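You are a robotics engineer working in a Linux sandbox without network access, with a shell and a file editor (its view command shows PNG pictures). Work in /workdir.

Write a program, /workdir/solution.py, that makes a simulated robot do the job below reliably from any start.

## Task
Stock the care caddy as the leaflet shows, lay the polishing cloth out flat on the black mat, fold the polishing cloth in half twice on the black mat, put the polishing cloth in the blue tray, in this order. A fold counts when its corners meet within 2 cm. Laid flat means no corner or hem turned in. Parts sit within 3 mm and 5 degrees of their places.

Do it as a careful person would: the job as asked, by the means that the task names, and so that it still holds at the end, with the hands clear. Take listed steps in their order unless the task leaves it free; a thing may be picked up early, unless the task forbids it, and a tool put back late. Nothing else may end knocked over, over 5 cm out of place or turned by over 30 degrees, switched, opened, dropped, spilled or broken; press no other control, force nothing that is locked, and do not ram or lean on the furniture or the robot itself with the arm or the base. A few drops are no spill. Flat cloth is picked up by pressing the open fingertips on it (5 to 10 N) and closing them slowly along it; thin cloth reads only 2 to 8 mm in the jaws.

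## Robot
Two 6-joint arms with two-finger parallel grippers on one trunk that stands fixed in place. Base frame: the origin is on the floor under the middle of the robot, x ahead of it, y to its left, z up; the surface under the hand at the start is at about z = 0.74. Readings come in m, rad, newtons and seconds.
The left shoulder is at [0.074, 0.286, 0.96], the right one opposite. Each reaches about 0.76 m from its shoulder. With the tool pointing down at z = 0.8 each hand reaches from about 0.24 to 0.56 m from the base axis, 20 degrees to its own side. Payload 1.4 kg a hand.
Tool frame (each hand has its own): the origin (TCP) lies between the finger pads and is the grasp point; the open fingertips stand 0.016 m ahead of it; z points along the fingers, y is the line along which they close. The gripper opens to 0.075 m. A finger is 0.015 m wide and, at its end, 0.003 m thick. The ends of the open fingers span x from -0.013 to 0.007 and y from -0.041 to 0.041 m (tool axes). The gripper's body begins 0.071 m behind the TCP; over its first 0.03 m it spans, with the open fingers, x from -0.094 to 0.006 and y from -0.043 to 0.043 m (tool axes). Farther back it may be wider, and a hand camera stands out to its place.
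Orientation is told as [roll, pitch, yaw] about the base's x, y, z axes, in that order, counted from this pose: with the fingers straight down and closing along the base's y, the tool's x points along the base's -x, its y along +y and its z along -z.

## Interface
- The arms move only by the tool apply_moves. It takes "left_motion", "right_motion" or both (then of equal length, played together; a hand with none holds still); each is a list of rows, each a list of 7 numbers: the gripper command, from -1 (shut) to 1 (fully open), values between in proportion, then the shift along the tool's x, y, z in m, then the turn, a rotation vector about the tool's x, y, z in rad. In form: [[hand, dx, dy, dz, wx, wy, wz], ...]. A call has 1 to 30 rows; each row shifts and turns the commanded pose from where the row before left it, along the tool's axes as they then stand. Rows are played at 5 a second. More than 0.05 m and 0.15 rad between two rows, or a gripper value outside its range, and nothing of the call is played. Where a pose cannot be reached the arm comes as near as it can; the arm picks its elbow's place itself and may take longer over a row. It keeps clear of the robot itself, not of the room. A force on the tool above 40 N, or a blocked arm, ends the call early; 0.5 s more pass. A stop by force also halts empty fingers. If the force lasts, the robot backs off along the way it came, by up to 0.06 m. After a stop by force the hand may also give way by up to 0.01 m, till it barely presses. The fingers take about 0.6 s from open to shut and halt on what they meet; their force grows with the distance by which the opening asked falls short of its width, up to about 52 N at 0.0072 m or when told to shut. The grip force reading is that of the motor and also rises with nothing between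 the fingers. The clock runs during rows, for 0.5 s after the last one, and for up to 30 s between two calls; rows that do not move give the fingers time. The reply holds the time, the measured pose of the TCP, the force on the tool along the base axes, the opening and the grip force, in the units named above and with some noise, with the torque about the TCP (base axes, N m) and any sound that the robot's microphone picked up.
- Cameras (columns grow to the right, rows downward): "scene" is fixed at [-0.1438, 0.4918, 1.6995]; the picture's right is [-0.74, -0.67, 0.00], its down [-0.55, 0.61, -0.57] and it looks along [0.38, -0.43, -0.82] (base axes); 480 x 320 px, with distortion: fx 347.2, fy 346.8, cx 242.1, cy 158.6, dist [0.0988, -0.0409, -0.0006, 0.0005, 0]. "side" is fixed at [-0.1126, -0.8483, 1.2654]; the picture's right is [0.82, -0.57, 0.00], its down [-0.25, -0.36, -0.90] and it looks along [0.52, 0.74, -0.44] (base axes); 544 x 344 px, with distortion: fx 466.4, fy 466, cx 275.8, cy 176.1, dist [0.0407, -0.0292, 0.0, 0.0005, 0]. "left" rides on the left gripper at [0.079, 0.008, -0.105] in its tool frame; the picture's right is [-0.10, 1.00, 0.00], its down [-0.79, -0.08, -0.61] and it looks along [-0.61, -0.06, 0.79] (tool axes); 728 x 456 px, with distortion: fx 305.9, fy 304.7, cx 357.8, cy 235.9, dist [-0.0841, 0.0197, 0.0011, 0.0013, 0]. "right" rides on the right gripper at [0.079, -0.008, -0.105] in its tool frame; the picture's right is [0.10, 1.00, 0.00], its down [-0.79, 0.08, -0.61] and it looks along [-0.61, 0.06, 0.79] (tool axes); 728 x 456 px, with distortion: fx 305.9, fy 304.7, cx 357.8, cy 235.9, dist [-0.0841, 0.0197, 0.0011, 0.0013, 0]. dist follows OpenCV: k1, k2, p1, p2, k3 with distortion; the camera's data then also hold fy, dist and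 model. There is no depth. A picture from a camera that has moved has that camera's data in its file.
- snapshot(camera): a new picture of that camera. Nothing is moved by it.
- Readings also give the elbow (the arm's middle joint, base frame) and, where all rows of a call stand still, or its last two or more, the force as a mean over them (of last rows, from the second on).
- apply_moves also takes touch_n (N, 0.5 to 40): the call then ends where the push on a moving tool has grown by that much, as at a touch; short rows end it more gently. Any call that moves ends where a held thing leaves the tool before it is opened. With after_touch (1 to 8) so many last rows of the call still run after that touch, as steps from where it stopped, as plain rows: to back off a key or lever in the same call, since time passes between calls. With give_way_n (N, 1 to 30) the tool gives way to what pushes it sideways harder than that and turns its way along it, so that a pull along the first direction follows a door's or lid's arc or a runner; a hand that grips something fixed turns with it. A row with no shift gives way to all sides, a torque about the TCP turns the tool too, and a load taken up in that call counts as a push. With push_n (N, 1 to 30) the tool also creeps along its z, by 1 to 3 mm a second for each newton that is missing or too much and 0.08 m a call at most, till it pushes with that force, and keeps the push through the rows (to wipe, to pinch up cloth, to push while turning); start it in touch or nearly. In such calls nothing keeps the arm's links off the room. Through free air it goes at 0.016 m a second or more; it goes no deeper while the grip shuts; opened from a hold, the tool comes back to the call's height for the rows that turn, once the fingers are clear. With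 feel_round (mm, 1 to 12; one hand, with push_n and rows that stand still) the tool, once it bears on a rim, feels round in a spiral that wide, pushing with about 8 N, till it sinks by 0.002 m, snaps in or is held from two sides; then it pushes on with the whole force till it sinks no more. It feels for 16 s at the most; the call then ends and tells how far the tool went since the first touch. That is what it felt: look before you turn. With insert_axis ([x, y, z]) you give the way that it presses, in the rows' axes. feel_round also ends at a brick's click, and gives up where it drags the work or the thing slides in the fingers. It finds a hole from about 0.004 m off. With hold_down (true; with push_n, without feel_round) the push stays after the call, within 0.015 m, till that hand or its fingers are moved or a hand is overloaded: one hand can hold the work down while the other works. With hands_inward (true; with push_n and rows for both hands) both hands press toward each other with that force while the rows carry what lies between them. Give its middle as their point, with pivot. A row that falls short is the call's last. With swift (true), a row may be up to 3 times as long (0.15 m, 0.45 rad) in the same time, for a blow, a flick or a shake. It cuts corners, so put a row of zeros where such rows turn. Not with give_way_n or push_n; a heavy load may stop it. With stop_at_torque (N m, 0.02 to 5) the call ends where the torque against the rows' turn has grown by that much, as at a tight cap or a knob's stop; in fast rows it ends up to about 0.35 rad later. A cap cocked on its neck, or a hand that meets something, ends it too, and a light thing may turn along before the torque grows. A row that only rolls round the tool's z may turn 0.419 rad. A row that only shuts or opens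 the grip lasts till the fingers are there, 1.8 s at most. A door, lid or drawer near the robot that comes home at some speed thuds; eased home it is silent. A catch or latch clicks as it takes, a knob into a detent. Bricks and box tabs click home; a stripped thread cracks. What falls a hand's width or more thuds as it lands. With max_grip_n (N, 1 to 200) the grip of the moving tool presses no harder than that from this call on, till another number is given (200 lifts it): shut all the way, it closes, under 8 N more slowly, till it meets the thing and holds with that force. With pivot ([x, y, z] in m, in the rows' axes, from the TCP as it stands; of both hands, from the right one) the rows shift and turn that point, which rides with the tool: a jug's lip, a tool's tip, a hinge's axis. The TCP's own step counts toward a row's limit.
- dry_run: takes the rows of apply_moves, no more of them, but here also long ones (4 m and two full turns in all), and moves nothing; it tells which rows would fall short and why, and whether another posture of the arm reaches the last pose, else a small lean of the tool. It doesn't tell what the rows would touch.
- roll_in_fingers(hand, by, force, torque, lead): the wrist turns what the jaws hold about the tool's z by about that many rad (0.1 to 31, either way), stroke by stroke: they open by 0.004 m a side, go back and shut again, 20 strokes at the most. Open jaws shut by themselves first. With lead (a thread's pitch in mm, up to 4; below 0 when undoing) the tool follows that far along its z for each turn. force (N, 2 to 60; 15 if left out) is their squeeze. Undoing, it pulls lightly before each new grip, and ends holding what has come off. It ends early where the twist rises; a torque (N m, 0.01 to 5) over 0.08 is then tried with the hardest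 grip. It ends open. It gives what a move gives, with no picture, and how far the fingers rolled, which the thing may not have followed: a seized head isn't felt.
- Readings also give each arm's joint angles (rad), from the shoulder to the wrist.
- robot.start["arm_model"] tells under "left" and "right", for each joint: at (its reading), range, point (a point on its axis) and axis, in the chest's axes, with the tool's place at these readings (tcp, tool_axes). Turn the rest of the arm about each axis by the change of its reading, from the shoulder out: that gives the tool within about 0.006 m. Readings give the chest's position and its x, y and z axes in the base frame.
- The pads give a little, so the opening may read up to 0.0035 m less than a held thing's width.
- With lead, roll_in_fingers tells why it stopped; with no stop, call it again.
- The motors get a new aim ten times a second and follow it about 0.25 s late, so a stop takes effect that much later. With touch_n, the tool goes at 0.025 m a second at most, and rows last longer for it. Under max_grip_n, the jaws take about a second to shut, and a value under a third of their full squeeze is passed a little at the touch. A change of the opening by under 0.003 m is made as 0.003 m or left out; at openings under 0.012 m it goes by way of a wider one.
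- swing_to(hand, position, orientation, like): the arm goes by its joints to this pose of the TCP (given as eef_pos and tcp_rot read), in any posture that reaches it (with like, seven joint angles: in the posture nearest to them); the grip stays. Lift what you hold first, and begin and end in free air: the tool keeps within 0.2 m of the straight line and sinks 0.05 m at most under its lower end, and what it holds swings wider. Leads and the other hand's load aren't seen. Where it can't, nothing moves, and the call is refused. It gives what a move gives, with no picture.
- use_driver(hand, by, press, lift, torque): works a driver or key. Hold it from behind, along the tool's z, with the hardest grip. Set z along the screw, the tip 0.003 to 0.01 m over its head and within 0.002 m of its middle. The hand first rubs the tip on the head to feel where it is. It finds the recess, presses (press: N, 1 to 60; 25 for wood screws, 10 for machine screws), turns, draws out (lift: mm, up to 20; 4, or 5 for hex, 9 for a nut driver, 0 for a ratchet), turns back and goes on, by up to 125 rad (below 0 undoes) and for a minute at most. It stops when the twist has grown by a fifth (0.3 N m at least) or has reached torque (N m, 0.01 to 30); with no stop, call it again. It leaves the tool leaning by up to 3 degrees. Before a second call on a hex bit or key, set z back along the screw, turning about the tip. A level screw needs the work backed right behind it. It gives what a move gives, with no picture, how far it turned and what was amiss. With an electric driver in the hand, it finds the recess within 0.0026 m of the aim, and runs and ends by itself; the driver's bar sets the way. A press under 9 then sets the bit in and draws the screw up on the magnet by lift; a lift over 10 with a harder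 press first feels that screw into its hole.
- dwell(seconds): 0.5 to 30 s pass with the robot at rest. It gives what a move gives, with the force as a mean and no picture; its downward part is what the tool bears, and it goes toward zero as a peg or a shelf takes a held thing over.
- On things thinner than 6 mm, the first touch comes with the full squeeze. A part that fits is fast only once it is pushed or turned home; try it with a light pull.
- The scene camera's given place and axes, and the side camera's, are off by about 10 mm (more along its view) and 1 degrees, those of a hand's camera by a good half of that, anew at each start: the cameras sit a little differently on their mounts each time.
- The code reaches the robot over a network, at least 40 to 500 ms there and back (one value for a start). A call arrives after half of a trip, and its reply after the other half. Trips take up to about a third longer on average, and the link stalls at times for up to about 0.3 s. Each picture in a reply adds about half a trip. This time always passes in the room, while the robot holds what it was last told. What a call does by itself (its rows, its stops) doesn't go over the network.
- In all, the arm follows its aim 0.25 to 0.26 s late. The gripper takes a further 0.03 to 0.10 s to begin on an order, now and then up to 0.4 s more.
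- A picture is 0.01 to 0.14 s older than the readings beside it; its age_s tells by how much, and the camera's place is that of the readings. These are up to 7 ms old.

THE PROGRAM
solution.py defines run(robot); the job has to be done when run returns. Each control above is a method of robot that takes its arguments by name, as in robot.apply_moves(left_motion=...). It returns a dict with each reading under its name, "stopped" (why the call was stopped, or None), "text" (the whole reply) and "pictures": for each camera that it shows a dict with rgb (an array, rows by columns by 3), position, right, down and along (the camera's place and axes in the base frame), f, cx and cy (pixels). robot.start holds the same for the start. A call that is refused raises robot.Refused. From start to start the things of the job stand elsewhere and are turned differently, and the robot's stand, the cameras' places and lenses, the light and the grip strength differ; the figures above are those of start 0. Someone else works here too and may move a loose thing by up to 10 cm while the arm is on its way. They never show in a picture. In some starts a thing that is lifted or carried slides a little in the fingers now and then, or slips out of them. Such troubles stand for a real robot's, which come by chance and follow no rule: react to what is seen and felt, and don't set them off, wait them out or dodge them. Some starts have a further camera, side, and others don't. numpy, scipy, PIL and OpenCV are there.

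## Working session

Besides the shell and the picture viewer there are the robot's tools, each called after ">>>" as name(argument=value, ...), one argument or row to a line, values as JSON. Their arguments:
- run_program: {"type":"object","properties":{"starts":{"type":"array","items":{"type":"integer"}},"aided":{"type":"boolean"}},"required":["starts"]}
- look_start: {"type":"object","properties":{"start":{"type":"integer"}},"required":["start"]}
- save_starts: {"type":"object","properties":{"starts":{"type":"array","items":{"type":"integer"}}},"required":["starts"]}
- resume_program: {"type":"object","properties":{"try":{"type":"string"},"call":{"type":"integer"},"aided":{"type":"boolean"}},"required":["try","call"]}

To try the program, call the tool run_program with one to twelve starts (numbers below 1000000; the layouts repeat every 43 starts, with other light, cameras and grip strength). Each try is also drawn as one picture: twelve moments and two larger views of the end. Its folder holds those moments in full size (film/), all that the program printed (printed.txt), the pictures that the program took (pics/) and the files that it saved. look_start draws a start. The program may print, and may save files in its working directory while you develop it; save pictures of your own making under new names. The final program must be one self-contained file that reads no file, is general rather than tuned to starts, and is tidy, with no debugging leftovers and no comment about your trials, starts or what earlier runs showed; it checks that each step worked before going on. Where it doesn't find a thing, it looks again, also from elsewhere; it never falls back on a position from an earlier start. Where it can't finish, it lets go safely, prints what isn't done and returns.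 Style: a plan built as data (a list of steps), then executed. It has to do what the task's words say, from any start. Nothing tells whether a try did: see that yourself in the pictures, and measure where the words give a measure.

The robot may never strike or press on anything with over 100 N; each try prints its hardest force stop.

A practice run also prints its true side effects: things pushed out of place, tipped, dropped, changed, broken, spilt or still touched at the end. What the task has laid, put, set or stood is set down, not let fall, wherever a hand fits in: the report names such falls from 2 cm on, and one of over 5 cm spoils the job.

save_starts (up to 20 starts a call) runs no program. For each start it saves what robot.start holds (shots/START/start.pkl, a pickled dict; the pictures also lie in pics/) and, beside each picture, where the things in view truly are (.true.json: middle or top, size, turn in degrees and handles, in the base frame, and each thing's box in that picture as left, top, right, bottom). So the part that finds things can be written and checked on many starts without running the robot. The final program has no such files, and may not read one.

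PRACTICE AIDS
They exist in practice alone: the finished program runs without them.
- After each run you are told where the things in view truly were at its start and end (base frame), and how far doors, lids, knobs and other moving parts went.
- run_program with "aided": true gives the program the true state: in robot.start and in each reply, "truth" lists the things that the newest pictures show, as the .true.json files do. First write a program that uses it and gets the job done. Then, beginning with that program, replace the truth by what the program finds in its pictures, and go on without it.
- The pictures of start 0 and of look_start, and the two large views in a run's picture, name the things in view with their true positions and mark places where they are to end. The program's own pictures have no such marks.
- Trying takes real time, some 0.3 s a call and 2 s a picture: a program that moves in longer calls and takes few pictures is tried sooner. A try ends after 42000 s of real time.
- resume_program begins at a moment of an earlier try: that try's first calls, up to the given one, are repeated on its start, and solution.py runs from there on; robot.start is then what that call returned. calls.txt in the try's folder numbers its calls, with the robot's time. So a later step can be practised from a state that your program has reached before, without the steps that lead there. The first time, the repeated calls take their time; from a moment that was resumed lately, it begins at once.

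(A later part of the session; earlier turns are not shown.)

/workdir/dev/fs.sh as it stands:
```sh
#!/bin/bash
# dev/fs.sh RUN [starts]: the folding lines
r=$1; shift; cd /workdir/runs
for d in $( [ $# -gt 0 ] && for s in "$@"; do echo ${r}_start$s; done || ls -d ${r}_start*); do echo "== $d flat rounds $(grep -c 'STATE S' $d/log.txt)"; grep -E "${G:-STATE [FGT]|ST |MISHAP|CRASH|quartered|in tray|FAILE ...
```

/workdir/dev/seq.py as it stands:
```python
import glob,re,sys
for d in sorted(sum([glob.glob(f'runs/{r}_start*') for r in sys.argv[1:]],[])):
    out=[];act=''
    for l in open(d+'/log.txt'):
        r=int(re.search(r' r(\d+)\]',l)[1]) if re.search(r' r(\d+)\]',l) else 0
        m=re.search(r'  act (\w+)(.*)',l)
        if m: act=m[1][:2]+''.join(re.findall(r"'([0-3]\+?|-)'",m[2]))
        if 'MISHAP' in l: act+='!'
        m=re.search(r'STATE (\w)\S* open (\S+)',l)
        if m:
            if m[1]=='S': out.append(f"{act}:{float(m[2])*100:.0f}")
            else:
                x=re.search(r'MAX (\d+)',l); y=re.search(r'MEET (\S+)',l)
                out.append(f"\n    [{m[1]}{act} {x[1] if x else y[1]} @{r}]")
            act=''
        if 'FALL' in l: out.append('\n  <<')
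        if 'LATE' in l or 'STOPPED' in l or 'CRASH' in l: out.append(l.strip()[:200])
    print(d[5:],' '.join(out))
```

>>> run_program(
  starts=[23,17,2,22,52,18,11,10,15,13,31,44],
  aided=true,
)

```text
start 23: the program ran to its end; ended at 534 s after 315 calls; force stops 0; side effects: none; picture: runs/178_start23/film.png
truly, at the start (base frame, m): floor oil bottle middle [0.246, -0.345, 0.79], turned -121.0 degrees; beeswax jar middle [0.306, -0.458, 0.76], turned 75.0 degrees; felt buffer middle [0.271, -0.59, 0.764], turned 68.0 degrees; light stain pot middle [0.228, -0.51, 0.763], turned 67.0 degrees; dark stain pot middle [0.197, -0.606, 0.763], turned -174.0 degrees; polishing cloth middle [0.494, 0.247, 0.759], its own corners [[0.462, 0.207, 0.742], [0.538, 0.169, 0.741], [0.485, 0.202, 0.787], [0.511, 0.376, 0.742]], 26% lying open; black mat top [0.353, -0.12, 0.744], turned -90.0 degrees; tray top [0.31, 0.215, 0.744], turned -87.0 degrees; care caddy middle [0.423, -0.445, 0.753], turned -90.0 degrees; blue tray middle [0.31, 0.215, 0.75], turned -87.0 degrees; leaflet middle [0.657, -0.304, 0.873], turned -93.0 degrees; yellow plug middle [0.33, -0.73, 0.747], turned -90.0 degrees; yellow lead middle [0.231, -0.76, 0.743]
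truly, at the end (base frame, m): floor oil bottle middle [0.246, -0.345, 0.79], turned -121.0 degrees; beeswax jar middle [0.306, -0.458, 0.76], turned 75.0 degrees; felt buffer middle [0.271, -0.59, 0.764], turned 68.0 degrees; light stain pot middle [0.228, -0.51, 0.763], turned 67.0 degrees; dark stain pot middle [0.197, -0.606, 0.763], turned -174.0 degrees; polishing cloth middle [0.306, -0.106, 0.749], its own corners [[0.461, -0.113, 0.745], [0.265, -0.303, 0.745], [0.386, -0.085, 0.754], [0.278, 0.068, 0.773]], 59% lying open; black mat top [0.353, -0.12, 0.744], turned -90.0 degrees; tray top [0.305, 0.226, 0.744], turned -91.0 degrees; blue tray middle [0.305, 0.226, 0.75], turned -91.0 degrees; care caddy middle [0.423, -0.445, 0.753], turned -90.0 degrees; leaflet middle [0.657, -0.304, 0.873], turned -93.0 degrees

start 17: the program ran to its end; ended at 574 s after 329 calls; force stops 0; side effects: none; picture: runs/178_start17/film.png
truly, at the start (base frame, m): floor oil bottle middle [0.191, -0.484, 0.79], turned 1.0 degrees; beeswax jar middle [0.285, -0.32, 0.76], turned -64.0 degrees; felt buffer middle [0.339, -0.532, 0.764], turned 134.0 degrees; light stain pot middle [0.254, -0.492, 0.763], turned -174.0 degrees; dark stain pot middle [0.21, -0.35, 0.763], turned 122.0 degrees; polishing cloth middle [0.518, 0.268, 0.762], its own corners [[0.482, 0.276, 0.741], [0.483, 0.174, 0.741], [0.467, 0.266, 0.764], [0.613, 0.344, 0.742]], 20% lying open; black mat top [0.353, -0.07, 0.744], turned -90.0 degrees; tray top [0.288, 0.291, 0.744], turned -84.0 degrees; care caddy middle [0.423, -0.395, 0.753], turned -90.0 degrees; blue tray middle [0.288, 0.291, 0.75], turned -84.0 degrees; yellow plug middle [0.33, -0.68, 0.747],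 turned -90.0 degrees; leaflet middle [0.678, -0.173, 0.873], turned -103.0 degrees; yellow lead middle [0.231, -0.71, 0.743]; yellow plug middle [0.33, -0.74, 0.747], turned -90.0 degrees; gypsum cube middle [0.423, -0.748, 0.775], turned -90.0 degrees
truly, at the end (base frame, m): floor oil bottle middle [0.191, -0.484, 0.79], turned 1.0 degrees; beeswax jar middle [0.285, -0.32, 0.76], turned -64.0 degrees; felt buffer middle [0.339, -0.532, 0.764], turned 134.0 degrees; light stain pot middle [0.254, -0.492, 0.763], turned -174.0 degrees; dark stain pot middle [0.21, -0.35, 0.763], turned 122.0 degrees; polishing cloth middle [0.498, 0.091, 0.751], its own corners [[0.535, -0.085, 0.745], [0.418, 0.094, 0.745], [0.453, 0.253, 0.742], [0.426, 0.079, 0.749]], 35% lying open; black mat top [0.353, -0.07, 0.744], turned -90.0 degrees; tray top [0.288, 0.291, 0.744], turned -84.0 degrees; blue tray middle [0.288, 0.291, 0.75], turned -84.0 degrees; care caddy middle [0.423, -0.395, 0.753], turned -90.0 degrees; shipping label middle [0.323, 0.555, 0.815], turned -90.0 degrees

start 2: the program ran to its end; ended at 620 s after 322 calls; force stops 0; side effects: none; picture: runs/178_start2/film.png
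truly, at the start (base frame, m): floor oil bottle middle [0.287, -0.136, 0.79], turned -171.0 degrees; beeswax jar middle [0.266, -0.22, 0.76], turned -117.0 degrees; felt buffer middle [0.222, -0.304, 0.764], turned -170.0 degrees; light stain pot middle [0.348, -0.331, 0.763], turned 10.0 degrees; dark stain pot middle [0.208, -0.112, 0.763], turned 158.0 degrees; polishing cloth middle [0.549, 0.512, 0.766], its own corners [[0.507, 0.484, 0.741], [0.568, 0.4, 0.741], [0.494, 0.47, 0.759], [0.601, 0.571, 0.741]], 20% lying open; black mat top [0.353, 0.13, 0.744], turned -90.0 degrees; tray top [0.284, 0.485, 0.744], turned -99.0 degrees; care caddy middle [0.423, -0.195, 0.753], turned -90.0 degrees; blue tray middle [0.284, 0.485, 0.75], turned -99.0 degrees; leaflet middle [0.664, -0.119, 0.873], turned -91.0 degrees
truly, at the end (base frame, m): floor oil bottle middle [0.287, -0.136, 0.79], turned -171.0 degrees; beeswax jar middle [0.266, -0.22, 0.76], turned -117.0 degrees; felt buffer middle [0.222, -0.304, 0.764], turned -170.0 degrees; light stain pot middle [0.348, -0.331, 0.763], turned 10.0 degrees; dark stain pot middle [0.208, -0.112, 0.763], turned 158.0 degrees; polishing cloth middle [0.444, 0.11, 0.752], its own corners [[0.473, 0.175, 0.746], [0.319, 0.113, 0.757], [0.521, -0.005, 0.745], [0.567, 0.051, 0.741]], 58% lying open; black mat top [0.353, 0.13, 0.744], turned -90.0 degrees; tray top [0.284, 0.485, 0.744], turned -99.0 degrees; blue tray middle [0.284, 0.485, 0.75], turned -99.0 degrees; care caddy middle [0.423, -0.195, 0.753], turned -90.0 degrees; leaflet middle [0.664, -0.119, 0.873], turned -91.0 degrees

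start 22: the program ran to its end; ended at 597 s after 290 calls; force stops 0; side effects: none; picture: runs/178_start22/film.png
truly, at the start (base frame, m): floor oil bottle middle [0.232, -0.237, 0.79], turned -135.0 degrees; beeswax jar middle [0.245, -0.397, 0.76], turned 176.0 degrees; felt buffer middle [0.408, -0.374, 0.764], turned -83.0 degrees; light stain pot middle [0.303, -0.2, 0.763], turned -1.0 degrees; dark stain pot middle [0.227, -0.333, 0.763], turned -14.0 degrees; polishing cloth middle [0.566, 0.403, 0.762], its own corners [[0.521, 0.413, 0.741], [0.539, 0.313, 0.741], [0.494, 0.377, 0.767], [0.678, 0.45, 0.743]], 20% lying open; black mat top [0.353, 0.08, 0.744], turned -90.0 degrees; tray top [0.29, 0.398, 0.744], turned -91.0 degrees; care caddy middle [0.423, -0.245, 0.753], turned -90.0 degrees; blue tray middle [0.29, 0.398, 0.75], turned -91.0 degrees; leaflet middle [0.687, -0.142, 0.873], turned -95.0 degrees
truly, at the end (base frame, m): floor oil bottle middle [0.232, -0.237, 0.79], turned -135.0 degrees; beeswax jar middle [0.245, -0.397, 0.76], turned 176.0 degrees; felt buffer middle [0.408, -0.374, 0.764], turned -83.0 degrees; light stain pot middle [0.303, -0.2, 0.763], turned -1.0 degrees; dark stain pot middle [0.227, -0.333, 0.763], turned -14.0 degrees; polishing cloth middle [0.444, 0.039, 0.753], its own corners [[0.528, 0.176, 0.749], [0.434, 0.042, 0.745], [0.528, -0.072, 0.754], [0.539, -0.069, 0.75]], 41% lying open; black mat top [0.353, 0.08, 0.744], turned -90.0 degrees; tray top [0.29, 0.398, 0.744], turned -91.0 degrees; blue tray middle [0.29, 0.398, 0.75], turned -91.0 degrees; care caddy middle [0.423, -0.245, 0.753], turned -90.0 degrees

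start 52: the program ran to its end; ended at 603 s after 401 calls; force stops 1, the hardest at 40 N; side effects: none; picture: runs/178_start52/film.png
truly, at the start (base frame, m): floor oil bottle middle [0.324, -0.547, 0.79], turned -156.0 degrees; beeswax jar middle [0.315, -0.471, 0.76], turned 107.0 degrees; felt buffer middle [0.333, -0.379, 0.764], turned -130.0 degrees; light stain pot middle [0.252, -0.58, 0.763], turned 94.0 degrees; dark stain pot middle [0.256, -0.387, 0.763], turned 142.0 degrees; polishing cloth middle [0.548, 0.21, 0.762], its own corners [[0.517, 0.223, 0.741], [0.555, 0.114, 0.741], [0.501, 0.158, 0.741], [0.605, 0.262, 0.741]], 19% lying open; black mat top [0.403, -0.12, 0.744], turned -90.0 degrees; tray top [0.329, 0.221, 0.744], turned -88.0 degrees; blue tray middle [0.329, 0.221, 0.75], turned -88.0 degrees; care caddy middle [0.473, -0.445, 0.753], turned -90.0 degrees
truly, at the end (base frame, m): floor oil bottle middle [0.324, -0.547, 0.79], turned -156.0 degrees; beeswax jar middle [0.315, -0.471, 0.76], turned 107.0 degrees; felt buffer middle [0.333, -0.379, 0.764], turned -130.0 degrees; light stain pot middle [0.252, -0.58, 0.763], turned 94.0 degrees; dark stain pot middle [0.256, -0.387, 0.763], turned 142.0 degrees; polishing cloth middle [0.356, -0.137, 0.749], its own corners [[0.507, -0.081, 0.759], [0.254, 0.034, 0.752], [0.416, -0.158, 0.745], [0.369, -0.296, 0.758]], 64% lying open; black mat top [0.403, -0.12, 0.744], turned -90.0 degrees; tray top [0.329, 0.221, 0.744], turned -88.0 degrees; blue tray middle [0.329, 0.221, 0.75], turned -88.0 degrees; care caddy middle [0.473, -0.445, 0.753], turned -90.0 degrees
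lay the polishing cloth out flat on the black mat: the cloth did not come up in the fingers
fold the polishing cloth in half again: the cloth is not where it was seen

start 18: the program ran to its end; ended at 543 s after 370 calls; force stops 0; side effects: none; picture: runs/178_start18/film.png
truly, at the start (base frame, m): floor oil bottle middle [0.361, -0.469, 0.79], turned -61.0 degrees; beeswax jar middle [0.344, -0.281, 0.76], turned 169.0 degrees; felt buffer middle [0.283, -0.498, 0.764], turned 169.0 degrees; light stain pot middle [0.286, -0.426, 0.763], turned -27.0 degrees; dark stain pot middle [0.346, -0.39, 0.763], turned -53.0 degrees; polishing cloth middle [0.548, 0.351, 0.756], its own corners [[0.504, 0.342, 0.741], [0.5, 0.246, 0.741], [0.487, 0.335, 0.744], [0.62, 0.471, 0.746]], 26% lying open; black mat top [0.403, -0.02, 0.744], turned -90.0 degrees; tray top [0.354, 0.305, 0.744], turned -86.0 degrees; yellow lead middle [0.281, -0.66, 0.743]; yellow plug middle [0.38, -0.63, 0.747], turned -90.0 degrees; yellow plug middle [0.38, -0.69, 0.747], turned -90.0 degrees; gypsum cube middle [0.473, -0.698, 0.775], turned -90.0 degrees; care caddy middle [0.473, -0.345, 0.753], turned -90.0 degrees; blue tray middle [0.354, 0.305, 0.75], turned -86.0 degrees; red plug middle [0.38, -0.774, 0.747], turned -90.0 degrees; cement cube middle [0.473, -0.776, 0.775], turned -90.0 degrees
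truly, at the end (base frame, m): floor oil bottle middle [0.361, -0.469, 0.79], turned -61.0 degrees; beeswax jar middle [0.344, -0.281, 0.76], turned 169.0 degrees; felt buffer middle [0.283, -0.498, 0.764], turned 169.0 degrees; light stain pot middle [0.286, -0.426, 0.763], turned -27.0 degrees; dark stain pot middle [0.346, -0.39, 0.763], turned -53.0 degrees; polishing cloth middle [0.407, 0.022, 0.749], its own corners [[0.541, 0.16, 0.751], [0.527, -0.09, 0.745], [0.264, -0.11, 0.752], [0.33, 0.098, 0.745]], 86% lying open; black mat top [0.403, -0.02, 0.744], turned -90.0 degrees; tray top [0.36, 0.322, 0.744], turned -87.0 degrees; blue tray middle [0.36, 0.322, 0.75], turned -87.0 degrees; care caddy middle [0.473, -0.345, 0.753], turned -90.0 degrees

start 11: the program ran to its end; ended at 601 s after 397 calls; force stops 0; side effects: none; picture: runs/178_start11/film.png
truly, at the start (base frame, m): floor oil bottle middle [0.339, -0.159, 0.79], turned -101.0 degrees; beeswax jar middle [0.271, -0.266, 0.76], turned -94.0 degrees; felt buffer middle [0.279, -0.347, 0.764], turned -168.0 degrees; light stain pot middle [0.261, -0.174, 0.763], turned -137.0 degrees; dark stain pot middle [0.373, -0.358, 0.763], turned 6.0 degrees; polishing cloth middle [0.552, 0.415, 0.759], its own corners [[0.512, 0.406, 0.741], [0.52, 0.305, 0.741], [0.493, 0.383, 0.762], [0.637, 0.516, 0.742]], 24% lying open; black mat top [0.403, 0.08, 0.744], turned -90.0 degrees; tray top [0.357, 0.417, 0.744], turned -90.0 degrees; yellow lead middle [0.281, -0.56, 0.743]; yellow plug middle [0.38, -0.53, 0.747], turned -90.0 degrees; yellow plug middle [0.38, -0.59, 0.747], turned -90.0 degrees; gypsum cube middle [0.473, -0.598, 0.775], turned -90.0 degrees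; red plug middle [0.38, -0.674, 0.747], turned -90.0 degrees; cement cube middle [0.473, -0.676, 0.775], turned -90.0 degrees; care caddy middle [0.473, -0.245, 0.753], turned -90.0 degrees; blue tray middle [0.357, 0.417, 0.75], turned -90.0 degrees
truly, at the end (base frame, m): floor oil bottle middle [0.339, -0.16, 0.79], turned -101.0 degrees; beeswax jar middle [0.271, -0.266, 0.76], turned -94.0 degrees; felt buffer middle [0.279, -0.347, 0.764], turned -168.0 degrees; light stain pot middle [0.261, -0.174, 0.763], turned -137.0 degrees; dark stain pot middle [0.373, -0.358, 0.763], turned 6.0 degrees; polishing cloth middle [0.471, 0.059, 0.751], its own corners [[0.489, 0.136, 0.749], [0.286, 0.062, 0.745], [0.498, -0.12, 0.753], [0.498, 0.041, 0.745]], 69% lying open; black mat top [0.403, 0.08, 0.744], turned -90.0 degrees; tray top [0.357, 0.417, 0.744], turned -90.0 degrees; blue tray middle [0.357, 0.417, 0.75], turned -90.0 degrees; care caddy middle [0.473, -0.245, 0.753], turned -90.0 degrees
lay the polishing cloth out flat on the black mat: the cloth is not where it was seen

start 10: the program ran to its end; ended at 600 s after 402 calls; force stops 0; side effects: none; picture: runs/178_start10/film.png
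truly, at the start (base frame, m): floor oil bottle middle [0.415, -0.574, 0.79], turned 154.0 degrees; beeswax jar middle [0.33, -0.544, 0.76], turned 46.0 degrees; felt buffer middle [0.315, -0.364, 0.764], turned -82.0 degrees; light stain pot middle [0.391, -0.47, 0.763], turned 41.0 degrees; dark stain pot middle [0.294, -0.432, 0.763], turned -51.0 degrees; polishing cloth middle [0.607, 0.242, 0.761], its own corners [[0.564, 0.253, 0.741], [0.574, 0.16, 0.741], [0.548, 0.187, 0.785], [0.707, 0.316, 0.741]], 24% lying open; black mat top [0.453, -0.12, 0.744], turned -90.0 degrees; tray top [0.402, 0.21, 0.744], turned -79.0 degrees; blue tray middle [0.402, 0.21, 0.75], turned -79.0 degrees; yellow lead middle [0.331, -0.76, 0.743]; yellow plug middle [0.43, -0.73, 0.747], turned -90.0 degrees; care caddy middle [0.523, -0.445, 0.753], turned -90.0 degrees; yellow plug middle [0.43, -0.79, 0.747], turned -90.0 degrees
truly, at the end (base frame, m): floor oil bottle middle [0.415, -0.574, 0.79], turned 154.0 degrees; beeswax jar middle [0.33, -0.544, 0.76], turned 46.0 degrees; felt buffer middle [0.315, -0.364, 0.764], turned -82.0 degrees; light stain pot middle [0.391, -0.47, 0.763], turned 41.0 degrees; dark stain pot middle [0.294, -0.432, 0.763], turned -51.0 degrees; polishing cloth middle [0.431, -0.101, 0.746], its own corners [[0.575, 0.042, 0.748], [0.288, 0.04, 0.745], [0.29, -0.246, 0.75], [0.575, -0.24, 0.745]], 100% lying open; black mat top [0.453, -0.12, 0.744], turned -90.0 degrees; tray top [0.41, 0.215, 0.744], turned -77.0 degrees; blue tray middle [0.41, 0.215, 0.75], turned -77.0 degrees; care caddy middle [0.523, -0.445, 0.753], turned -90.0 degrees

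start 15: the program ran to its end; ended at 660 s after 419 calls; force stops 0; side effects: none; picture: runs/178_start15/film.png
truly, at the start (base frame, m): floor oil bottle middle [0.32, -0.283, 0.79], turned -151.0 degrees; beeswax jar middle [0.298, -0.439, 0.76], turned 102.0 degrees; felt buffer middle [0.406, -0.413, 0.764], turned -164.0 degrees; light stain pot middle [0.368, -0.344, 0.763], turned 66.0 degrees; dark stain pot middle [0.539, -0.426, 0.763], turned -6.0 degrees; polishing cloth middle [0.61, 0.421, 0.764], its own corners [[0.568, 0.389, 0.741], [0.617, 0.307, 0.741], [0.563, 0.364, 0.773], [0.656, 0.501, 0.741]], 21% lying open; black mat top [0.453, 0.03, 0.744], turned -90.0 degrees; tray top [0.4, 0.376, 0.744], turned -85.0 degrees; care caddy middle [0.523, -0.295, 0.753], turned -90.0 degrees; blue tray middle [0.4, 0.376, 0.75], turned -85.0 degrees
truly, at the end (base frame, m): floor oil bottle middle [0.32, -0.283, 0.79], turned -151.0 degrees; beeswax jar middle [0.298, -0.439, 0.76], turned 102.0 degrees; felt buffer middle [0.406, -0.413, 0.764], turned -164.0 degrees; light stain pot middle [0.368, -0.344, 0.763], turned 66.0 degrees; dark stain pot middle [0.539, -0.426, 0.763], turned -6.0 degrees; polishing cloth middle [0.454, 0.025, 0.746], its own corners [[0.567, 0.192, 0.745], [0.291, 0.131, 0.745], [0.345, -0.132, 0.76], [0.549, -0.05, 0.746]], 95% lying open; black mat top [0.453, 0.03, 0.744], turned -90.0 degrees; tray top [0.4, 0.376, 0.744], turned -85.0 degrees; blue tray middle [0.4, 0.376, 0.75], turned -85.0 degrees; care caddy middle [0.523, -0.295, 0.753], turned -90.0 degrees
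lay the polishing cloth out flat on the black mat: the cloth did not come up in the fingers
fold the polishing cloth in half again: the cloth is not where it was seen
lay the polishing cloth out flat on the black mat: the cloth is not where it was seen
lay the polishing cloth out flat on the black mat: the cloth is not where it was seen

start 13: the program ran to its end; ended at 635 s after 390 calls; force stops 1, the hardest at 40 N; side effects: none; picture: runs/178_start13/film.png
truly, at the start (base frame, m): floor oil bottle middle [0.373, -0.299, 0.79], turned 87.0 degrees; beeswax jar middle [0.413, -0.411, 0.76], turned 158.0 degrees; felt buffer middle [0.443, -0.312, 0.764], turned -15.0 degrees; light stain pot middle [0.325, -0.433, 0.763], turned 100.0 degrees; dark stain pot middle [0.359, -0.496, 0.763], turned 97.0 degrees; polishing cloth middle [0.658, 0.355, 0.761], its own corners [[0.626, 0.358, 0.741], [0.642, 0.261, 0.741], [0.606, 0.317, 0.756], [0.75, 0.443, 0.743]], 23% lying open; black mat top [0.503, -0.02, 0.744], turned -90.0 degrees; tray top [0.437, 0.3, 0.744], turned -84.0 degrees; yellow lead middle [0.381, -0.66, 0.743]; yellow plug middle [0.48, -0.63, 0.747], turned -90.0 degrees; blue tray middle [0.437, 0.3, 0.75], turned -84.0 degrees; yellow plug middle [0.48, -0.69, 0.747], turned -90.0 degrees; care caddy middle [0.573, -0.345, 0.753], turned -90.0 degrees; red plug middle [0.48, -0.774, 0.747], turned -90.0 degrees
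truly, at the end (base frame, m): floor oil bottle middle [0.373, -0.299, 0.79], turned 87.0 degrees; beeswax jar middle [0.413, -0.411, 0.76], turned 158.0 degrees; felt buffer middle [0.443, -0.312, 0.764], turned -15.0 degrees; light stain pot middle [0.325, -0.433, 0.763], turned 100.0 degrees; dark stain pot middle [0.359, -0.496, 0.763], turned 97.0 degrees; polishing cloth middle [0.478, -0.002, 0.746], its own corners [[0.622, -0.142, 0.746], [0.622, 0.133, 0.745], [0.337, 0.144, 0.745], [0.339, -0.138, 0.754]], 97% lying open; black mat top [0.503, -0.02, 0.744], turned -90.0 degrees; tray top [0.449, 0.315, 0.744], turned -84.0 degrees; blue tray middle [0.449, 0.315, 0.75], turned -84.0 degrees; care caddy middle [0.573, -0.345, 0.753], turned -90.0 degrees; leaflet middle [0.83, -0.2, 0.873], turned -95.0 degrees

start 31: the program ran to its end; ended at 543 s after 310 calls; force stops 0; side effects: none; picture: runs/178_start31/film.png
truly, at the start (base frame, m): floor oil bottle middle [0.402, -0.193, 0.79], turned 108.0 degrees; beeswax jar middle [0.538, -0.387, 0.76], turned -135.0 degrees; felt buffer middle [0.457, -0.274, 0.764], turned -87.0 degrees; light stain pot middle [0.346, -0.372, 0.763], turned 152.0 degrees; dark stain pot middle [0.325, -0.162, 0.763], turned -75.0 degrees; polishing cloth middle [0.611, 0.411, 0.758], its own corners [[0.573, 0.403, 0.741], [0.624, 0.319, 0.741], [0.551, 0.38, 0.741], [0.675, 0.527, 0.744]], 23% lying open; black mat top [0.503, 0.08, 0.744], turned -90.0 degrees; tray top [0.447, 0.4, 0.744], turned -96.0 degrees; yellow lead middle [0.381, -0.56, 0.743]; yellow plug middle [0.48, -0.53, 0.747], turned -90.0 degrees; yellow plug middle [0.48, -0.59, 0.747], turned -90.0 degrees;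 blue tray middle [0.447, 0.4, 0.75], turned -96.0 degrees; red plug middle [0.48, -0.674, 0.747], turned -90.0 degrees; gypsum cube middle [0.573, -0.598, 0.775], turned -90.0 degrees; care caddy middle [0.573, -0.245, 0.753], turned -90.0 degrees; cement cube middle [0.573, -0.676, 0.775], turned -90.0 degrees
truly, at the end (base frame, m): floor oil bottle middle [0.406, -0.197, 0.79], turned 105.0 degrees; beeswax jar middle [0.538, -0.387, 0.76], turned -135.0 degrees; felt buffer middle [0.457, -0.274, 0.764], turned -87.0 degrees; light stain pot middle [0.346, -0.372, 0.763], turned 152.0 degrees; dark stain pot middle [0.325, -0.162, 0.763], turned -75.0 degrees; polishing cloth middle [0.47, 0.115, 0.753], its own corners [[0.357, 0.271, 0.745], [0.473, 0.132, 0.745], [0.511, -0.075, 0.751], [0.463, 0.16, 0.758]], 35% lying open; black mat top [0.503, 0.08, 0.744], turned -90.0 degrees; tray top [0.447, 0.4, 0.744], turned -96.0 degrees; blue tray middle [0.447, 0.4, 0.75], turned -96.0 degrees; care caddy middle [0.57, -0.25, 0.753], turned -89.0 degrees; leaflet middle [0.792, -0.157, 0.873], turned -99.0 degrees

start 44: the program ran to its end; ended at 570 s after 376 calls; force stops 0; side effects: none; picture: runs/178_start44/film.png
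truly, at the start (base frame, m): floor oil bottle middle [0.496, -0.47, 0.79], turned -82.0 degrees; beeswax jar middle [0.398, -0.307, 0.76], turned -86.0 degrees; felt buffer middle [0.374, -0.43, 0.764], turned 149.0 degrees; light stain pot middle [0.309, -0.308, 0.763], turned 63.0 degrees; dark stain pot middle [0.312, -0.244, 0.763], turned -3.0 degrees; polishing cloth middle [0.656, 0.312, 0.762], its own corners [[0.618, 0.295, 0.741], [0.689, 0.221, 0.741], [0.615, 0.256, 0.757], [0.686, 0.434, 0.741]], 21% lying open; black mat top [0.453, -0.02, 0.744], turned -90.0 degrees; tray top [0.409, 0.331, 0.744], turned -96.0 degrees; yellow lead middle [0.331, -0.66, 0.743]; yellow plug middle [0.43, -0.63, 0.747], turned -90.0 degrees; blue tray middle [0.409, 0.331, 0.75], turned -96.0 degrees; yellow plug middle [0.43, -0.69, 0.747], turned -90.0 degrees; care caddy middle [0.523, -0.345, 0.753], turned -90.0 degrees; gypsum cube middle [0.523, -0.698, 0.775], turned -90.0 degrees; red plug middle [0.43, -0.774, 0.747], turned -90.0 degrees; cement cube middle [0.523, -0.776, 0.775], turned -90.0 degrees
truly, at the end (base frame, m): floor oil bottle middle [0.496, -0.47, 0.79], turned -82.0 degrees; beeswax jar middle [0.398, -0.307, 0.76], turned -86.0 degrees; felt buffer middle [0.374, -0.43, 0.764], turned 149.0 degrees; light stain pot middle [0.309, -0.308, 0.763], turned 63.0 degrees; dark stain pot middle [0.312, -0.244, 0.763], turned -3.0 degrees; polishing cloth middle [0.342, -0.05, 0.75], its own corners [[0.303, 0.153, 0.745], [0.423, -0.064, 0.748], [0.271, -0.241, 0.763], [0.404, -0.052, 0.745]], 42% lying open; black mat top [0.453, -0.02, 0.744], turned -90.0 degrees; tray top [0.415, 0.335, 0.744], turned -93.0 degrees; blue tray middle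 [0.415, 0.335, 0.75], turned -93.0 degrees; care caddy middle [0.523, -0.345, 0.753], turned -90.0 degrees
```

```bash
cd /workdir; python3 dev/seq.py 178; G="STATE [FGT]|PAGE|VERDICT|MISHAP|CRASH|ERROR|STOPPED|  end |note" N=210 dev/fs.sh 178 | cut -c1-230
```

```text
178_start10 :24 dr2:23 ha1+3:41 ha1+2:49 ha-3:53 ha12:94 
    [F {10:3,32:14} @1868] 
    [G 109 @2038] 
  << dr2+:42 ha23:91 ta:96 ta:96 
    [F {21:16,30:25} @3009] 
    [G 38 @3177] 
  << dr3+:61 ha30:94 ta:100 [402 t599.5 r3806] LATE
178_start11 :24 dr1:42 ha12:48 ha-1:61 ha-2:80 sc:88 ta:92 sc:93 tu!:92 tu:92 sc:98 tu:98 
    [F {10:26,32:6} @2481] 
    [G 23 @2647] 
    [T 20 @2834] 
  << dr3+:31 ha2+0:34 ha-0:69 [397 t600.3 r3817] LATE
178_start13 :23 dr1:29 ha31:48 ha30+:95 tu:95 ta:100 
    [F {10:3,32:16} @1737] 
    [G {20:30,30:34,32:17} @1991] 
  << dr2+:38 ha02:40 ha23:89 ta:95 tu:95 ta:96 ha01:92 ta:97 tu:97 [390 t634.3 r3704] LATE
178_start15 :21 dr1!:23 dr1:49 ha-1:77 ha30:96 tu:96 tu:96 
    [F {10:11,32:4} @1620] 
    [G! {10:11,32:4} @1642] 
    [G 113 @1801] 
  << dr3+:55 ha13:48 ha-0!:48 ha23:47 dr1:51 ha12:76 sc:78 sc:94 tu:96 tu:96 ta!:96 sc:95 [419 t659.1 r3785] LATE
178_start17 :20 dr1:34 ha-2:70 ha-3:93 tu:93 ta:98 
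    [F {21:8,30:3} @1653] 
    [G 43 @1815] 
    [T 42 @2006] 
  << dr2+:45 ha02:43 dr0:35 dr0:38 ha20:42 ha0-:35 [329 t573.5 r3852] LATE
178_start18 :26 dr-:35 ha-3:52 ha-2:44 ha--:47 ha02:45 ha03:66 ha-2:93 tu:93 ta:95 
    [F {21:12,30:22} @2550] 
    [G 26 @2736] 
  << dr2+:40 ha2+0+:49 ha-2+:89 ha2-:86 [370 t543.0 r3753] LATE
178_start2 :20 dr-:35 ha1-:52 ha10:80 sc:82 ha1-:78 ha03:91 ta:97 tu:97 
    [F {10:2,32:3} @2450] 
    [G 10 @2648] 
  << dr3+:43 ha2+0:46 ha2+0:52 ha-0:58 [322 t618.1 r3987] LATE
178_start22 :20 dr1:30 ha-3:32 ha-3:33 ha30:80 sc:86 sc:94 tu:94 ta:97 
    [F {10:26,32:4} @2570] 
    [G 33 @2799] 
  << dr2+:22 dr3+:29 ha3+0:41 [290 t595.2 r3758] LATE
178_start23 :26 dr-:29 ha-3:45 ha-2:60 ha23:95 tu:95 
    [F {21:9,30:2} @1618] 
    [G 18 @1775] 
    [T 13 @1948] 
  << dr2+:30 ha2+3:32 ha2+3:31 ha-3:43 ha03:58 ha13:59 [315 t534.0 r3847] LATE
178_start31 :23 dr-:37 ha--:38 ha--:42 dr-:36 ha-2:35 ha--:57 dr0:55 ha02:60 ha0-:45 ha21:66 ha20:59 dr2:35 [310 t541.8 r3800] LATE
178_start44 :21 dr3:35 ha-1:41 ha-2:75 sc:68 ha03:95 ta:99 tu:99 
    [F {10:18,32:7} @1619] 
    [G 23 @1783] 
  << dr3+:47 ha-2:44 ha20:36 ha02:45 dr0:32 ha20:39 ha02:42 [376 t570.0 r3894] LATE
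178_start52 :19 dr1:45 ha12:64 ha01:60 ha23!:59 ha31:49 ha12:78 ha-3:75 ha-3:80 sc:80 sc:96 tu:97 ta:97 
    [F {10:13,32:13} @3119] 
    [G! {10:13,32:13} @3144] 
    [G 19 @3324] 
  << dr2+:54 ha13:64 [401 t602.3 r3809] LATE
== 178_start10 flat rounds 13
[163] F6 open 0.5 a0422 fill 0.989 dent 1 yaw -0 box [146,292] mat 1 MEET {10:3,32:14} z [2,4,9,1] xy [[76,-137],[73,-138],[77,136],[75,148]]
[163] VERDICT F6 ruffle 8 1
[165] end 24 24 ['0', '3']
[170] PAGE shut top [[63,-36,0],[61,-39,-1]] bottom [[-17,-19,0],[-18,-17,0]] tips [86,-24,5]
[172] end 0 35 ['-3']
[174] PAGE placed top [[65,54,16],[59,37,0]] bottom [[-16,-20,-1],[-16,-19,2]] tips [87,26,20]
[180] PAGE done top [[65,38,16],[60,21,0]] bottom [[-10,-45,0],[-10,-45,0]]
[180] G7 open 0.32 a0253 fill 0.724 dent 35 yaw 10 box [221,158] mat 1 at [[-35,-37,2],[-38,-38,4],[35,34,9],[38,39,17]] MAX 109 xy 108
[180] VERDICT G7 ruffle 56 0
[306] F12 open 0.53 a0425 fill 0.936 dent 7 yaw -1 box [149,305] mat 1 MEET {21:16,30:25} z [1,1,8,1] xy [[57,154],[72,-133],[69,-148],[78,140]]
[306] VERDICT F12 ruffle 15 0
[308] end 25 26 ['-8', '2']
[313] PAGE shut top [[4,-6,1],[10,-7,2]] bottom [[0,-1,0],[0,0,0]] tips [81,-28,6]
[315] end 0 30 ['-3']
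[317] PAGE placed top [[-9,-18,25],[0,25,45]] bottom [[-2,-2,0],[-4,-2,-1]] tips [87,16,26]
[323] PAGE done top [[-1,-25,13],[2,-27,3]] bottom [[-4,-5,0],[-6,-5,-6]]
[323] G13 open 0.28 a0233 fill 0.914 dent 10 yaw -3 box [164,155] mat 1 at [[-6,-19,4],[0,18,1],[-5,3,2],[12,-2,14]] MAX 38 xy 37
[323] VERDICT G13 ruffle 22 0
== 178_start11 flat rounds 15
[207] MISHAP the cloth is not where it was seen 
[275] note apply_moves stopped in row 4 (right hand): the held thing left the tool
[286] F12 open 0.51 a0422 fill 0.974 dent 1 yaw 0 box [148,292] mat 1 MEET {10:26,32:6} z [1,23,7,2] xy [[58,-143],[51,-131],[65,143],[66,139]]
[286] VERDICT F12 ruffle 13 1
[288] end 24 21 ['1', '1']
[293] PAGE shut top [[3,-2,0],[3,-3,-1]] bottom [[0,0,0],[0,-1,0]] tips [91,-18,6]
[295] end 0 50 ['-2']
[297] PAGE placed top [[19,5,25],[18,4,22]] bottom [[1,-1,0],[3,-3,-4]] tips [86,23,23]
[303] PAGE done top [[25,0,2],[25,-4,-4]] bottom [[1,-2,0],[10,-10,-21]]
[303] G13 open 0.28 a0226 fill 0.904 dent 9 yaw 3 box [165,152] mat 1 at [[-11,-3,1],[-9,1,2],[9,-2,3],[10,6,4]] MAX 23 xy 23
[303] VERDICT G13 ruffle 39 0
[320] T14 open 0.28 a0226 fill 0.927 dent 9 yaw 2 box [163,150] mat 0 at [[-10,-1,1],[-9,-1,3],[8,-2,3],[9,5,5]] MAX 20 xy 20 tray [95,87] mid [14,9] top 0.76
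[320] VERDICT T14 ruffle 18 0
== 178_start13 flat rounds 15
[39] note apply_moves stopped in row 5 (left hand): the held thing left the tool
[154] F6 open 0.53 a0419 fill 0.981 dent 2 yaw 0 box [147,291] mat 1 MEET {10:3,32:16} z [7,6,4,15] xy [[69,140],[69,143],[72,-142],[60,-138]]
[154] VERDICT F6 ruffle 8 1
[156] end 26 20 ['1', '4']
[158] note apply_moves stopped in row 9 (left hand): the force on the tool passed its limit at 40 N (the readings are from after the stop)
[161] PAGE shut top [[23,-10,-1],[23,-12,5]] bottom [[-5,-5,0],[-4,-4,1]] tips [94,-25,7]
[163] end 0 41 ['-1']
[165] PAGE placed top [[34,144,-5],[14,15,-1]] bottom [[-5,-5,-1],[-4,-4,0]] tips [85,28,15]
[171] PAGE done top [[33,139,-5],[16,2,1]] bottom [[-6,-20,-1],[-5,-19,0]]
[171] G7 open 0.34 a0266 fill 0.751 dent 58 yaw -10 box [171,207] mat 1 MEET {20:30,30:34,32:17} z [8,1,3,15] xy [[75,-64],[93,70],[59,-89],[48,-84]]
[171] VERDICT G7 ruffle 60 0
== 178_start15 flat rounds 19
[41] MISHAP the cloth did not come up in the fingers 
[158] F7 open 0.51 a0424 fill 0.970 dent 2 yaw 1 box [149,293] mat 1 MEET {10:11,32:4} z [11,1,3,5] xy [[66,148],[61,152],[74,-127],[77,-129]]
[158] VERDICT F7 ruffle 14 1
[160] end 0 0 []
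[160] MISHAP the cloth is not where it was seen 
[163] PAGE done top [[0,282,0],[0,274,0]] bottom [[0,0,0],[0,0,0]]
[163] G8 open 0.51 a0424 fill 0.975 dent 2 yaw 0 box [148,293] mat 1 MEET {10:11,32:4} z [11,1,3,5] xy [[67,148],[62,152],[75,-127],[78,-129]]
[163] VERDICT G8 ruffle 14 0
[165] end 25 17 ['7', '7']
[170] PAGE shut top [[70,-39,0],[68,-43,-2]] bottom [[-19,-20,0],[-20,-22,1]] tips [95,-26,6]
[172] end 0 42 ['13']
[174] PAGE placed top [[16,64,2],[15,86,-6]] bottom [[-21,-15,-1],[-21,-16,0]] tips [83,40,21]
[180] PAGE done top [[16,64,2],[14,87,-6]] bottom [[-20,-15,-1],[-21,-17,-1]]
[180] G9 open 0.28 a0229 fill 0.784 dent 38 yaw -18 box [170,172] mat 1 at [[16,60,5],[14,32,3],[-17,-45,2],[-15,-48,4]] MAX 113 xy 113
[180] VERDICT G9 ruffle 57 0
[226] MISHAP the cloth is not where it was seen 
[393] MISHAP the cloth is not where it was seen 
== 178_start17 flat rounds 12
[155] F6 open 0.53 a0428 fill 0.979 dent 2 yaw -0 box [149,294] mat 1 MEET {21:8,30:3} z [5,6,4,2] xy [[56,-143],[54,136],[56,144],[57,-142]]
[155] VERDICT F6 ruffle 6 1
[157] end 24 21 ['1', '3']
[162] PAGE shut top [[3,-3,2],[1,-2,4]] bottom [[0,0,0],[0,0,0]] tips [89,-24,6]
[164] end 0 34 ['1']
[166] PAGE placed top [[-17,11,3],[-34,11,-1]] bottom [[1,1,0],[1,1,-1]] tips [86,23,26]
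[172] PAGE done top [[0,-17,-1],[-29,4,-1]] bottom [[1,1,-1],[1,1,-3]]
[172] G7 open 0.28 a0233 fill 0.945 dent 4 yaw -2 box [158,156] mat 1 at [[7,3,2],[-24,10,5],[8,-18,3],[8,4,1]] MAX 43 xy 43
[172] VERDICT G7 ruffle 9 1
[189] T8 open 0.27 a0223 fill 0.954 dent 4 yaw 10 box [153,152] mat 0 at [[7,4,2],[-25,6,4],[12,-15,4],[7,6,1]] MAX 42 xy 42 tray [92,84] mid [-13,4] top 0.764
[189] VERDICT T8 ruffle 0 1
[286] note apply_moves stopped in row 4 (left hand): the held thing left the tool
== 178_start18 flat rounds 14
[182] note apply_moves {} {'left hand out of reach, approached as far as the arm can': 'row 1 (row 1: the arm would meet the other arm; short by 0.005 m and 0.0 rad)'}
[266] F10 open 0.51 a0412 fill 0.957 dent 1 yaw -5 box [145,298] mat 1 MEET {21:12,30:22} z [1,1,8,18] xy [[33,-150],[63,134],[65,144],[38,-136]]
[266] VERDICT F10 ruffle 26 1
[268] end 25 24 ['1', '2']
[273] PAGE shut top [[1,-3,0],[5,-8,8]] bottom [[0,0,0],[0,0,1]] tips [90,-29,6]
[275] end 0 39 ['-3']
[277] PAGE placed top [[12,14,24],[12,4,23]] bottom [[-1,0,4],[1,-1,-3]] tips [89,15,23]
[283] PAGE done top [[18,-20,13],[17,-27,-3]] bottom [[1,-22,0],[7,-27,-16]]
[283] G11 open 0.27 a0211 fill 0.953 dent 3 yaw -5 box [151,146] mat 1 at [[-12,-4,1],[7,8,14],[6,-9,5],[-2,4,2]] MAX 26 xy 22
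[283] VERDICT G11 ruffle 16 1
== 178_start2 flat rounds 13
[50] note apply_moves stopped in row 5 (left hand): the held thing left the tool
[216] F9 open 0.49 a0418 fill 0.978 dent 1 yaw 0 box [146,292] mat 1 MEET {10:2,32:3} z [2,3,4,3] xy [[71,-146],[72,-144],[74,138],[71,139]]
[216] VERDICT F9 ruffle 7 1
[218] end 24 25 ['5', '-2']
[223] PAGE shut top [[6,-2,0],[7,-3,0]] bottom [[-1,0,0],[0,0,0]] tips [98,-17,7]
[225] end 0 47 ['-3']
[227] PAGE placed top [[-3,29,34],[-1,0,17]] bottom [[0,0,-1],[-1,-1,0]] tips [88,18,23]
[233] PAGE done top [[5,4,6],[1,-2,3]] bottom [[0,0,-1],[0,-1,-1]]
[233] G10 open 0.26 a0219 fill 0.954 dent 3 yaw 3 box [155,149] mat 1 at [[-2,-1,1],[-1,0,2],[1,-2,7],[2,3,9]] MAX 10 xy 6
[233] VERDICT G10 ruffle 20 0
== 178_start22 flat rounds 12
[205] F9 open 0.49 a0409 fill 0.937 dent 2 yaw -1 box [148,295] mat 1 MEET {10:26,32:4} z [1,22,6,4] xy [[45,-146],[51,-131],[58,144],[58,140]]
[205] VERDICT F9 ruffle 14 0
[207] end 25 15 ['3', '-2']
[212] PAGE shut top [[7,-4,0],[6,-3,0]] bottom [[-1,0,0],[-1,0,1]] tips [94,-15,7]
[214] end 0 50 ['4']
[216] PAGE placed top [[15,13,18],[14,10,21]] bottom [[0,0,0],[0,-1,0]] tips [84,32,22]
[222] PAGE done top [[20,13,-1],[17,6,-5]] bottom [[0,0,0],[3,-10,-21]]
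[222] G10 open 0.26 a0212 fill 0.932 dent 4 yaw 1 box [154,148] mat 1 at [[-13,-9,1],[-4,-5,1],[7,2,1],[11,12,3]] MAX 33 xy 33
[222] VERDICT G10 ruffle 17 0
== 178_start23 flat rounds 12
[142] F6 open 0.52 a0428 fill 0.957 dent 4 yaw -1 box [152,294] mat 1 MEET {21:9,30:2} z [6,4,1,4] xy [[78,-139],[69,135],[75,142],[78,-140]]
[142] VERDICT F6 ruffle 7 1
[144] end 28 18 ['3', '1']
[149] PAGE shut top [[10,-9,0],[10,-8,1]] bottom [[-1,0,0],[-1,-1,0]] tips [94,-25,7]
[151] end 0 14 ['-1']
[153] PAGE placed top [[7,24,34],[-3,-6,14]] bottom [[-1,1,-3],[-2,0,-3]] tips [88,22,28]
[159] PAGE done top [[9,-16,13],[9,-26,3]] bottom [[0,-16,-3],[-1,-16,-3]]
[159] G7 open 0.27 a0232 fill 0.903 dent 2 yaw 1 box [167,154] mat 1 at [[-5,3,3],[2,-4,7],[8,-1,14],[-4,2,1]] MAX 18 xy 14
[159] VERDICT G7 ruffle 11 0
[176] T8 open 0.26 a0216 fill 0.936 dent 1 yaw 6 box [158,146] mat 0 at [[-4,-1,3],[2,-1,3],[6,1,10],[-3,0,1]] MAX 13 xy 10 tray [88,81] mid [6,2] top 0.761
[176] VERDICT T8 ruffle 0 1
== 178_start31 flat rounds 13
[35] note apply_moves {} {'left hand out of reach, approached as far as the arm can': "row 17 (row 17: the arm can't take that pose from this posture; short by 0.034 m and 0.035 rad)"}
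== 178_start44 flat rounds 15
[192] F8 open 0.5 a0420 fill 0.982 dent 2 yaw -0 box [146,292] mat 1 MEET {10:18,32:7} z [17,1,2,7] xy [[56,-133],[65,-136],[58,146],[63,143]]
[192] VERDICT F8 ruffle 7 1
[194] end 24 36 ['0', '3']
[199] PAGE shut top [[3,-1,-1],[3,0,0]] bottom [[0,0,0],[1,0,0]] tips [91,-27,8]
[201] end 0 47 ['3']
[203] PAGE placed top [[0,36,32],[-2,1,29]] bottom [[0,3,0],[2,4,0]] tips [88,24,27]
[209] PAGE done top [[0,-31,12],[-2,-37,0]] bottom [[-2,-13,0],[4,-18,-10]]
[209] G9 open 0.27 a0218 fill 0.955 dent 1 yaw -2 box [150,152] mat 1 at [[-1,8,7],[3,10,1],[-3,-8,14],[1,-11,7]] MAX 23 xy 21
[209] VERDICT G9 ruffle 45 0
== 178_start52 flat rounds 15
[118] MISHAP the cloth did not come up in the fingers 
[335] F13 open 0.53 a0426 fill 0.972 dent 3 yaw -0 box [150,292] mat 1 MEET {10:13,32:13} z [1,12,13,1] xy [[72,-142],[65,-138],[70,139],[73,143]]
[335] VERDICT F13 ruffle 11 1
[337] end 24 7 ['0']
[337] MISHAP the cloth is not where it was seen 
[340] PAGE done top [[0,285,0],[0,277,0]] bottom [[0,0,0],[0,0,0]]
[340] G14 open 0.53 a0426 fill 0.972 dent 2 yaw -0 box [150,292] mat 1 MEET {10:13,32:13} z [1,12,13,1] xy [[72,-142],[65,-138],[70,139],[73,143]]
[340] VERDICT G14 ruffle 11 0
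[342] end 24 9 ['1', '1']
[345] note apply_moves stopped in row 3 (left hand): the force on the tool passed its limit at 40 N (the readings are from after the stop)
[347] PAGE shut top [[-1,0,2],[2,-4,2]] bottom [[0,0,0],[0,0,0]] tips [88,-25,13]
[349] end 0 25 ['2']
[351] PAGE placed top [[-3,48,28],[-4,7,28]] bottom [[1,4,0],[3,4,0]] tips [84,27,24]
[357] PAGE done top [[-6,-34,11],[4,-38,-12]] bottom [[1,-22,0],[6,-23,-6]]
[357] G15 open 0.27 a0219 fill 0.947 dent 2 yaw -3 box [157,148] mat 1 at [[3,5,1],[1,8,6],[1,-7,1],[-6,-7,12]] MAX 19 xy 17
[357] VERDICT G15 ruffle 43 0
```

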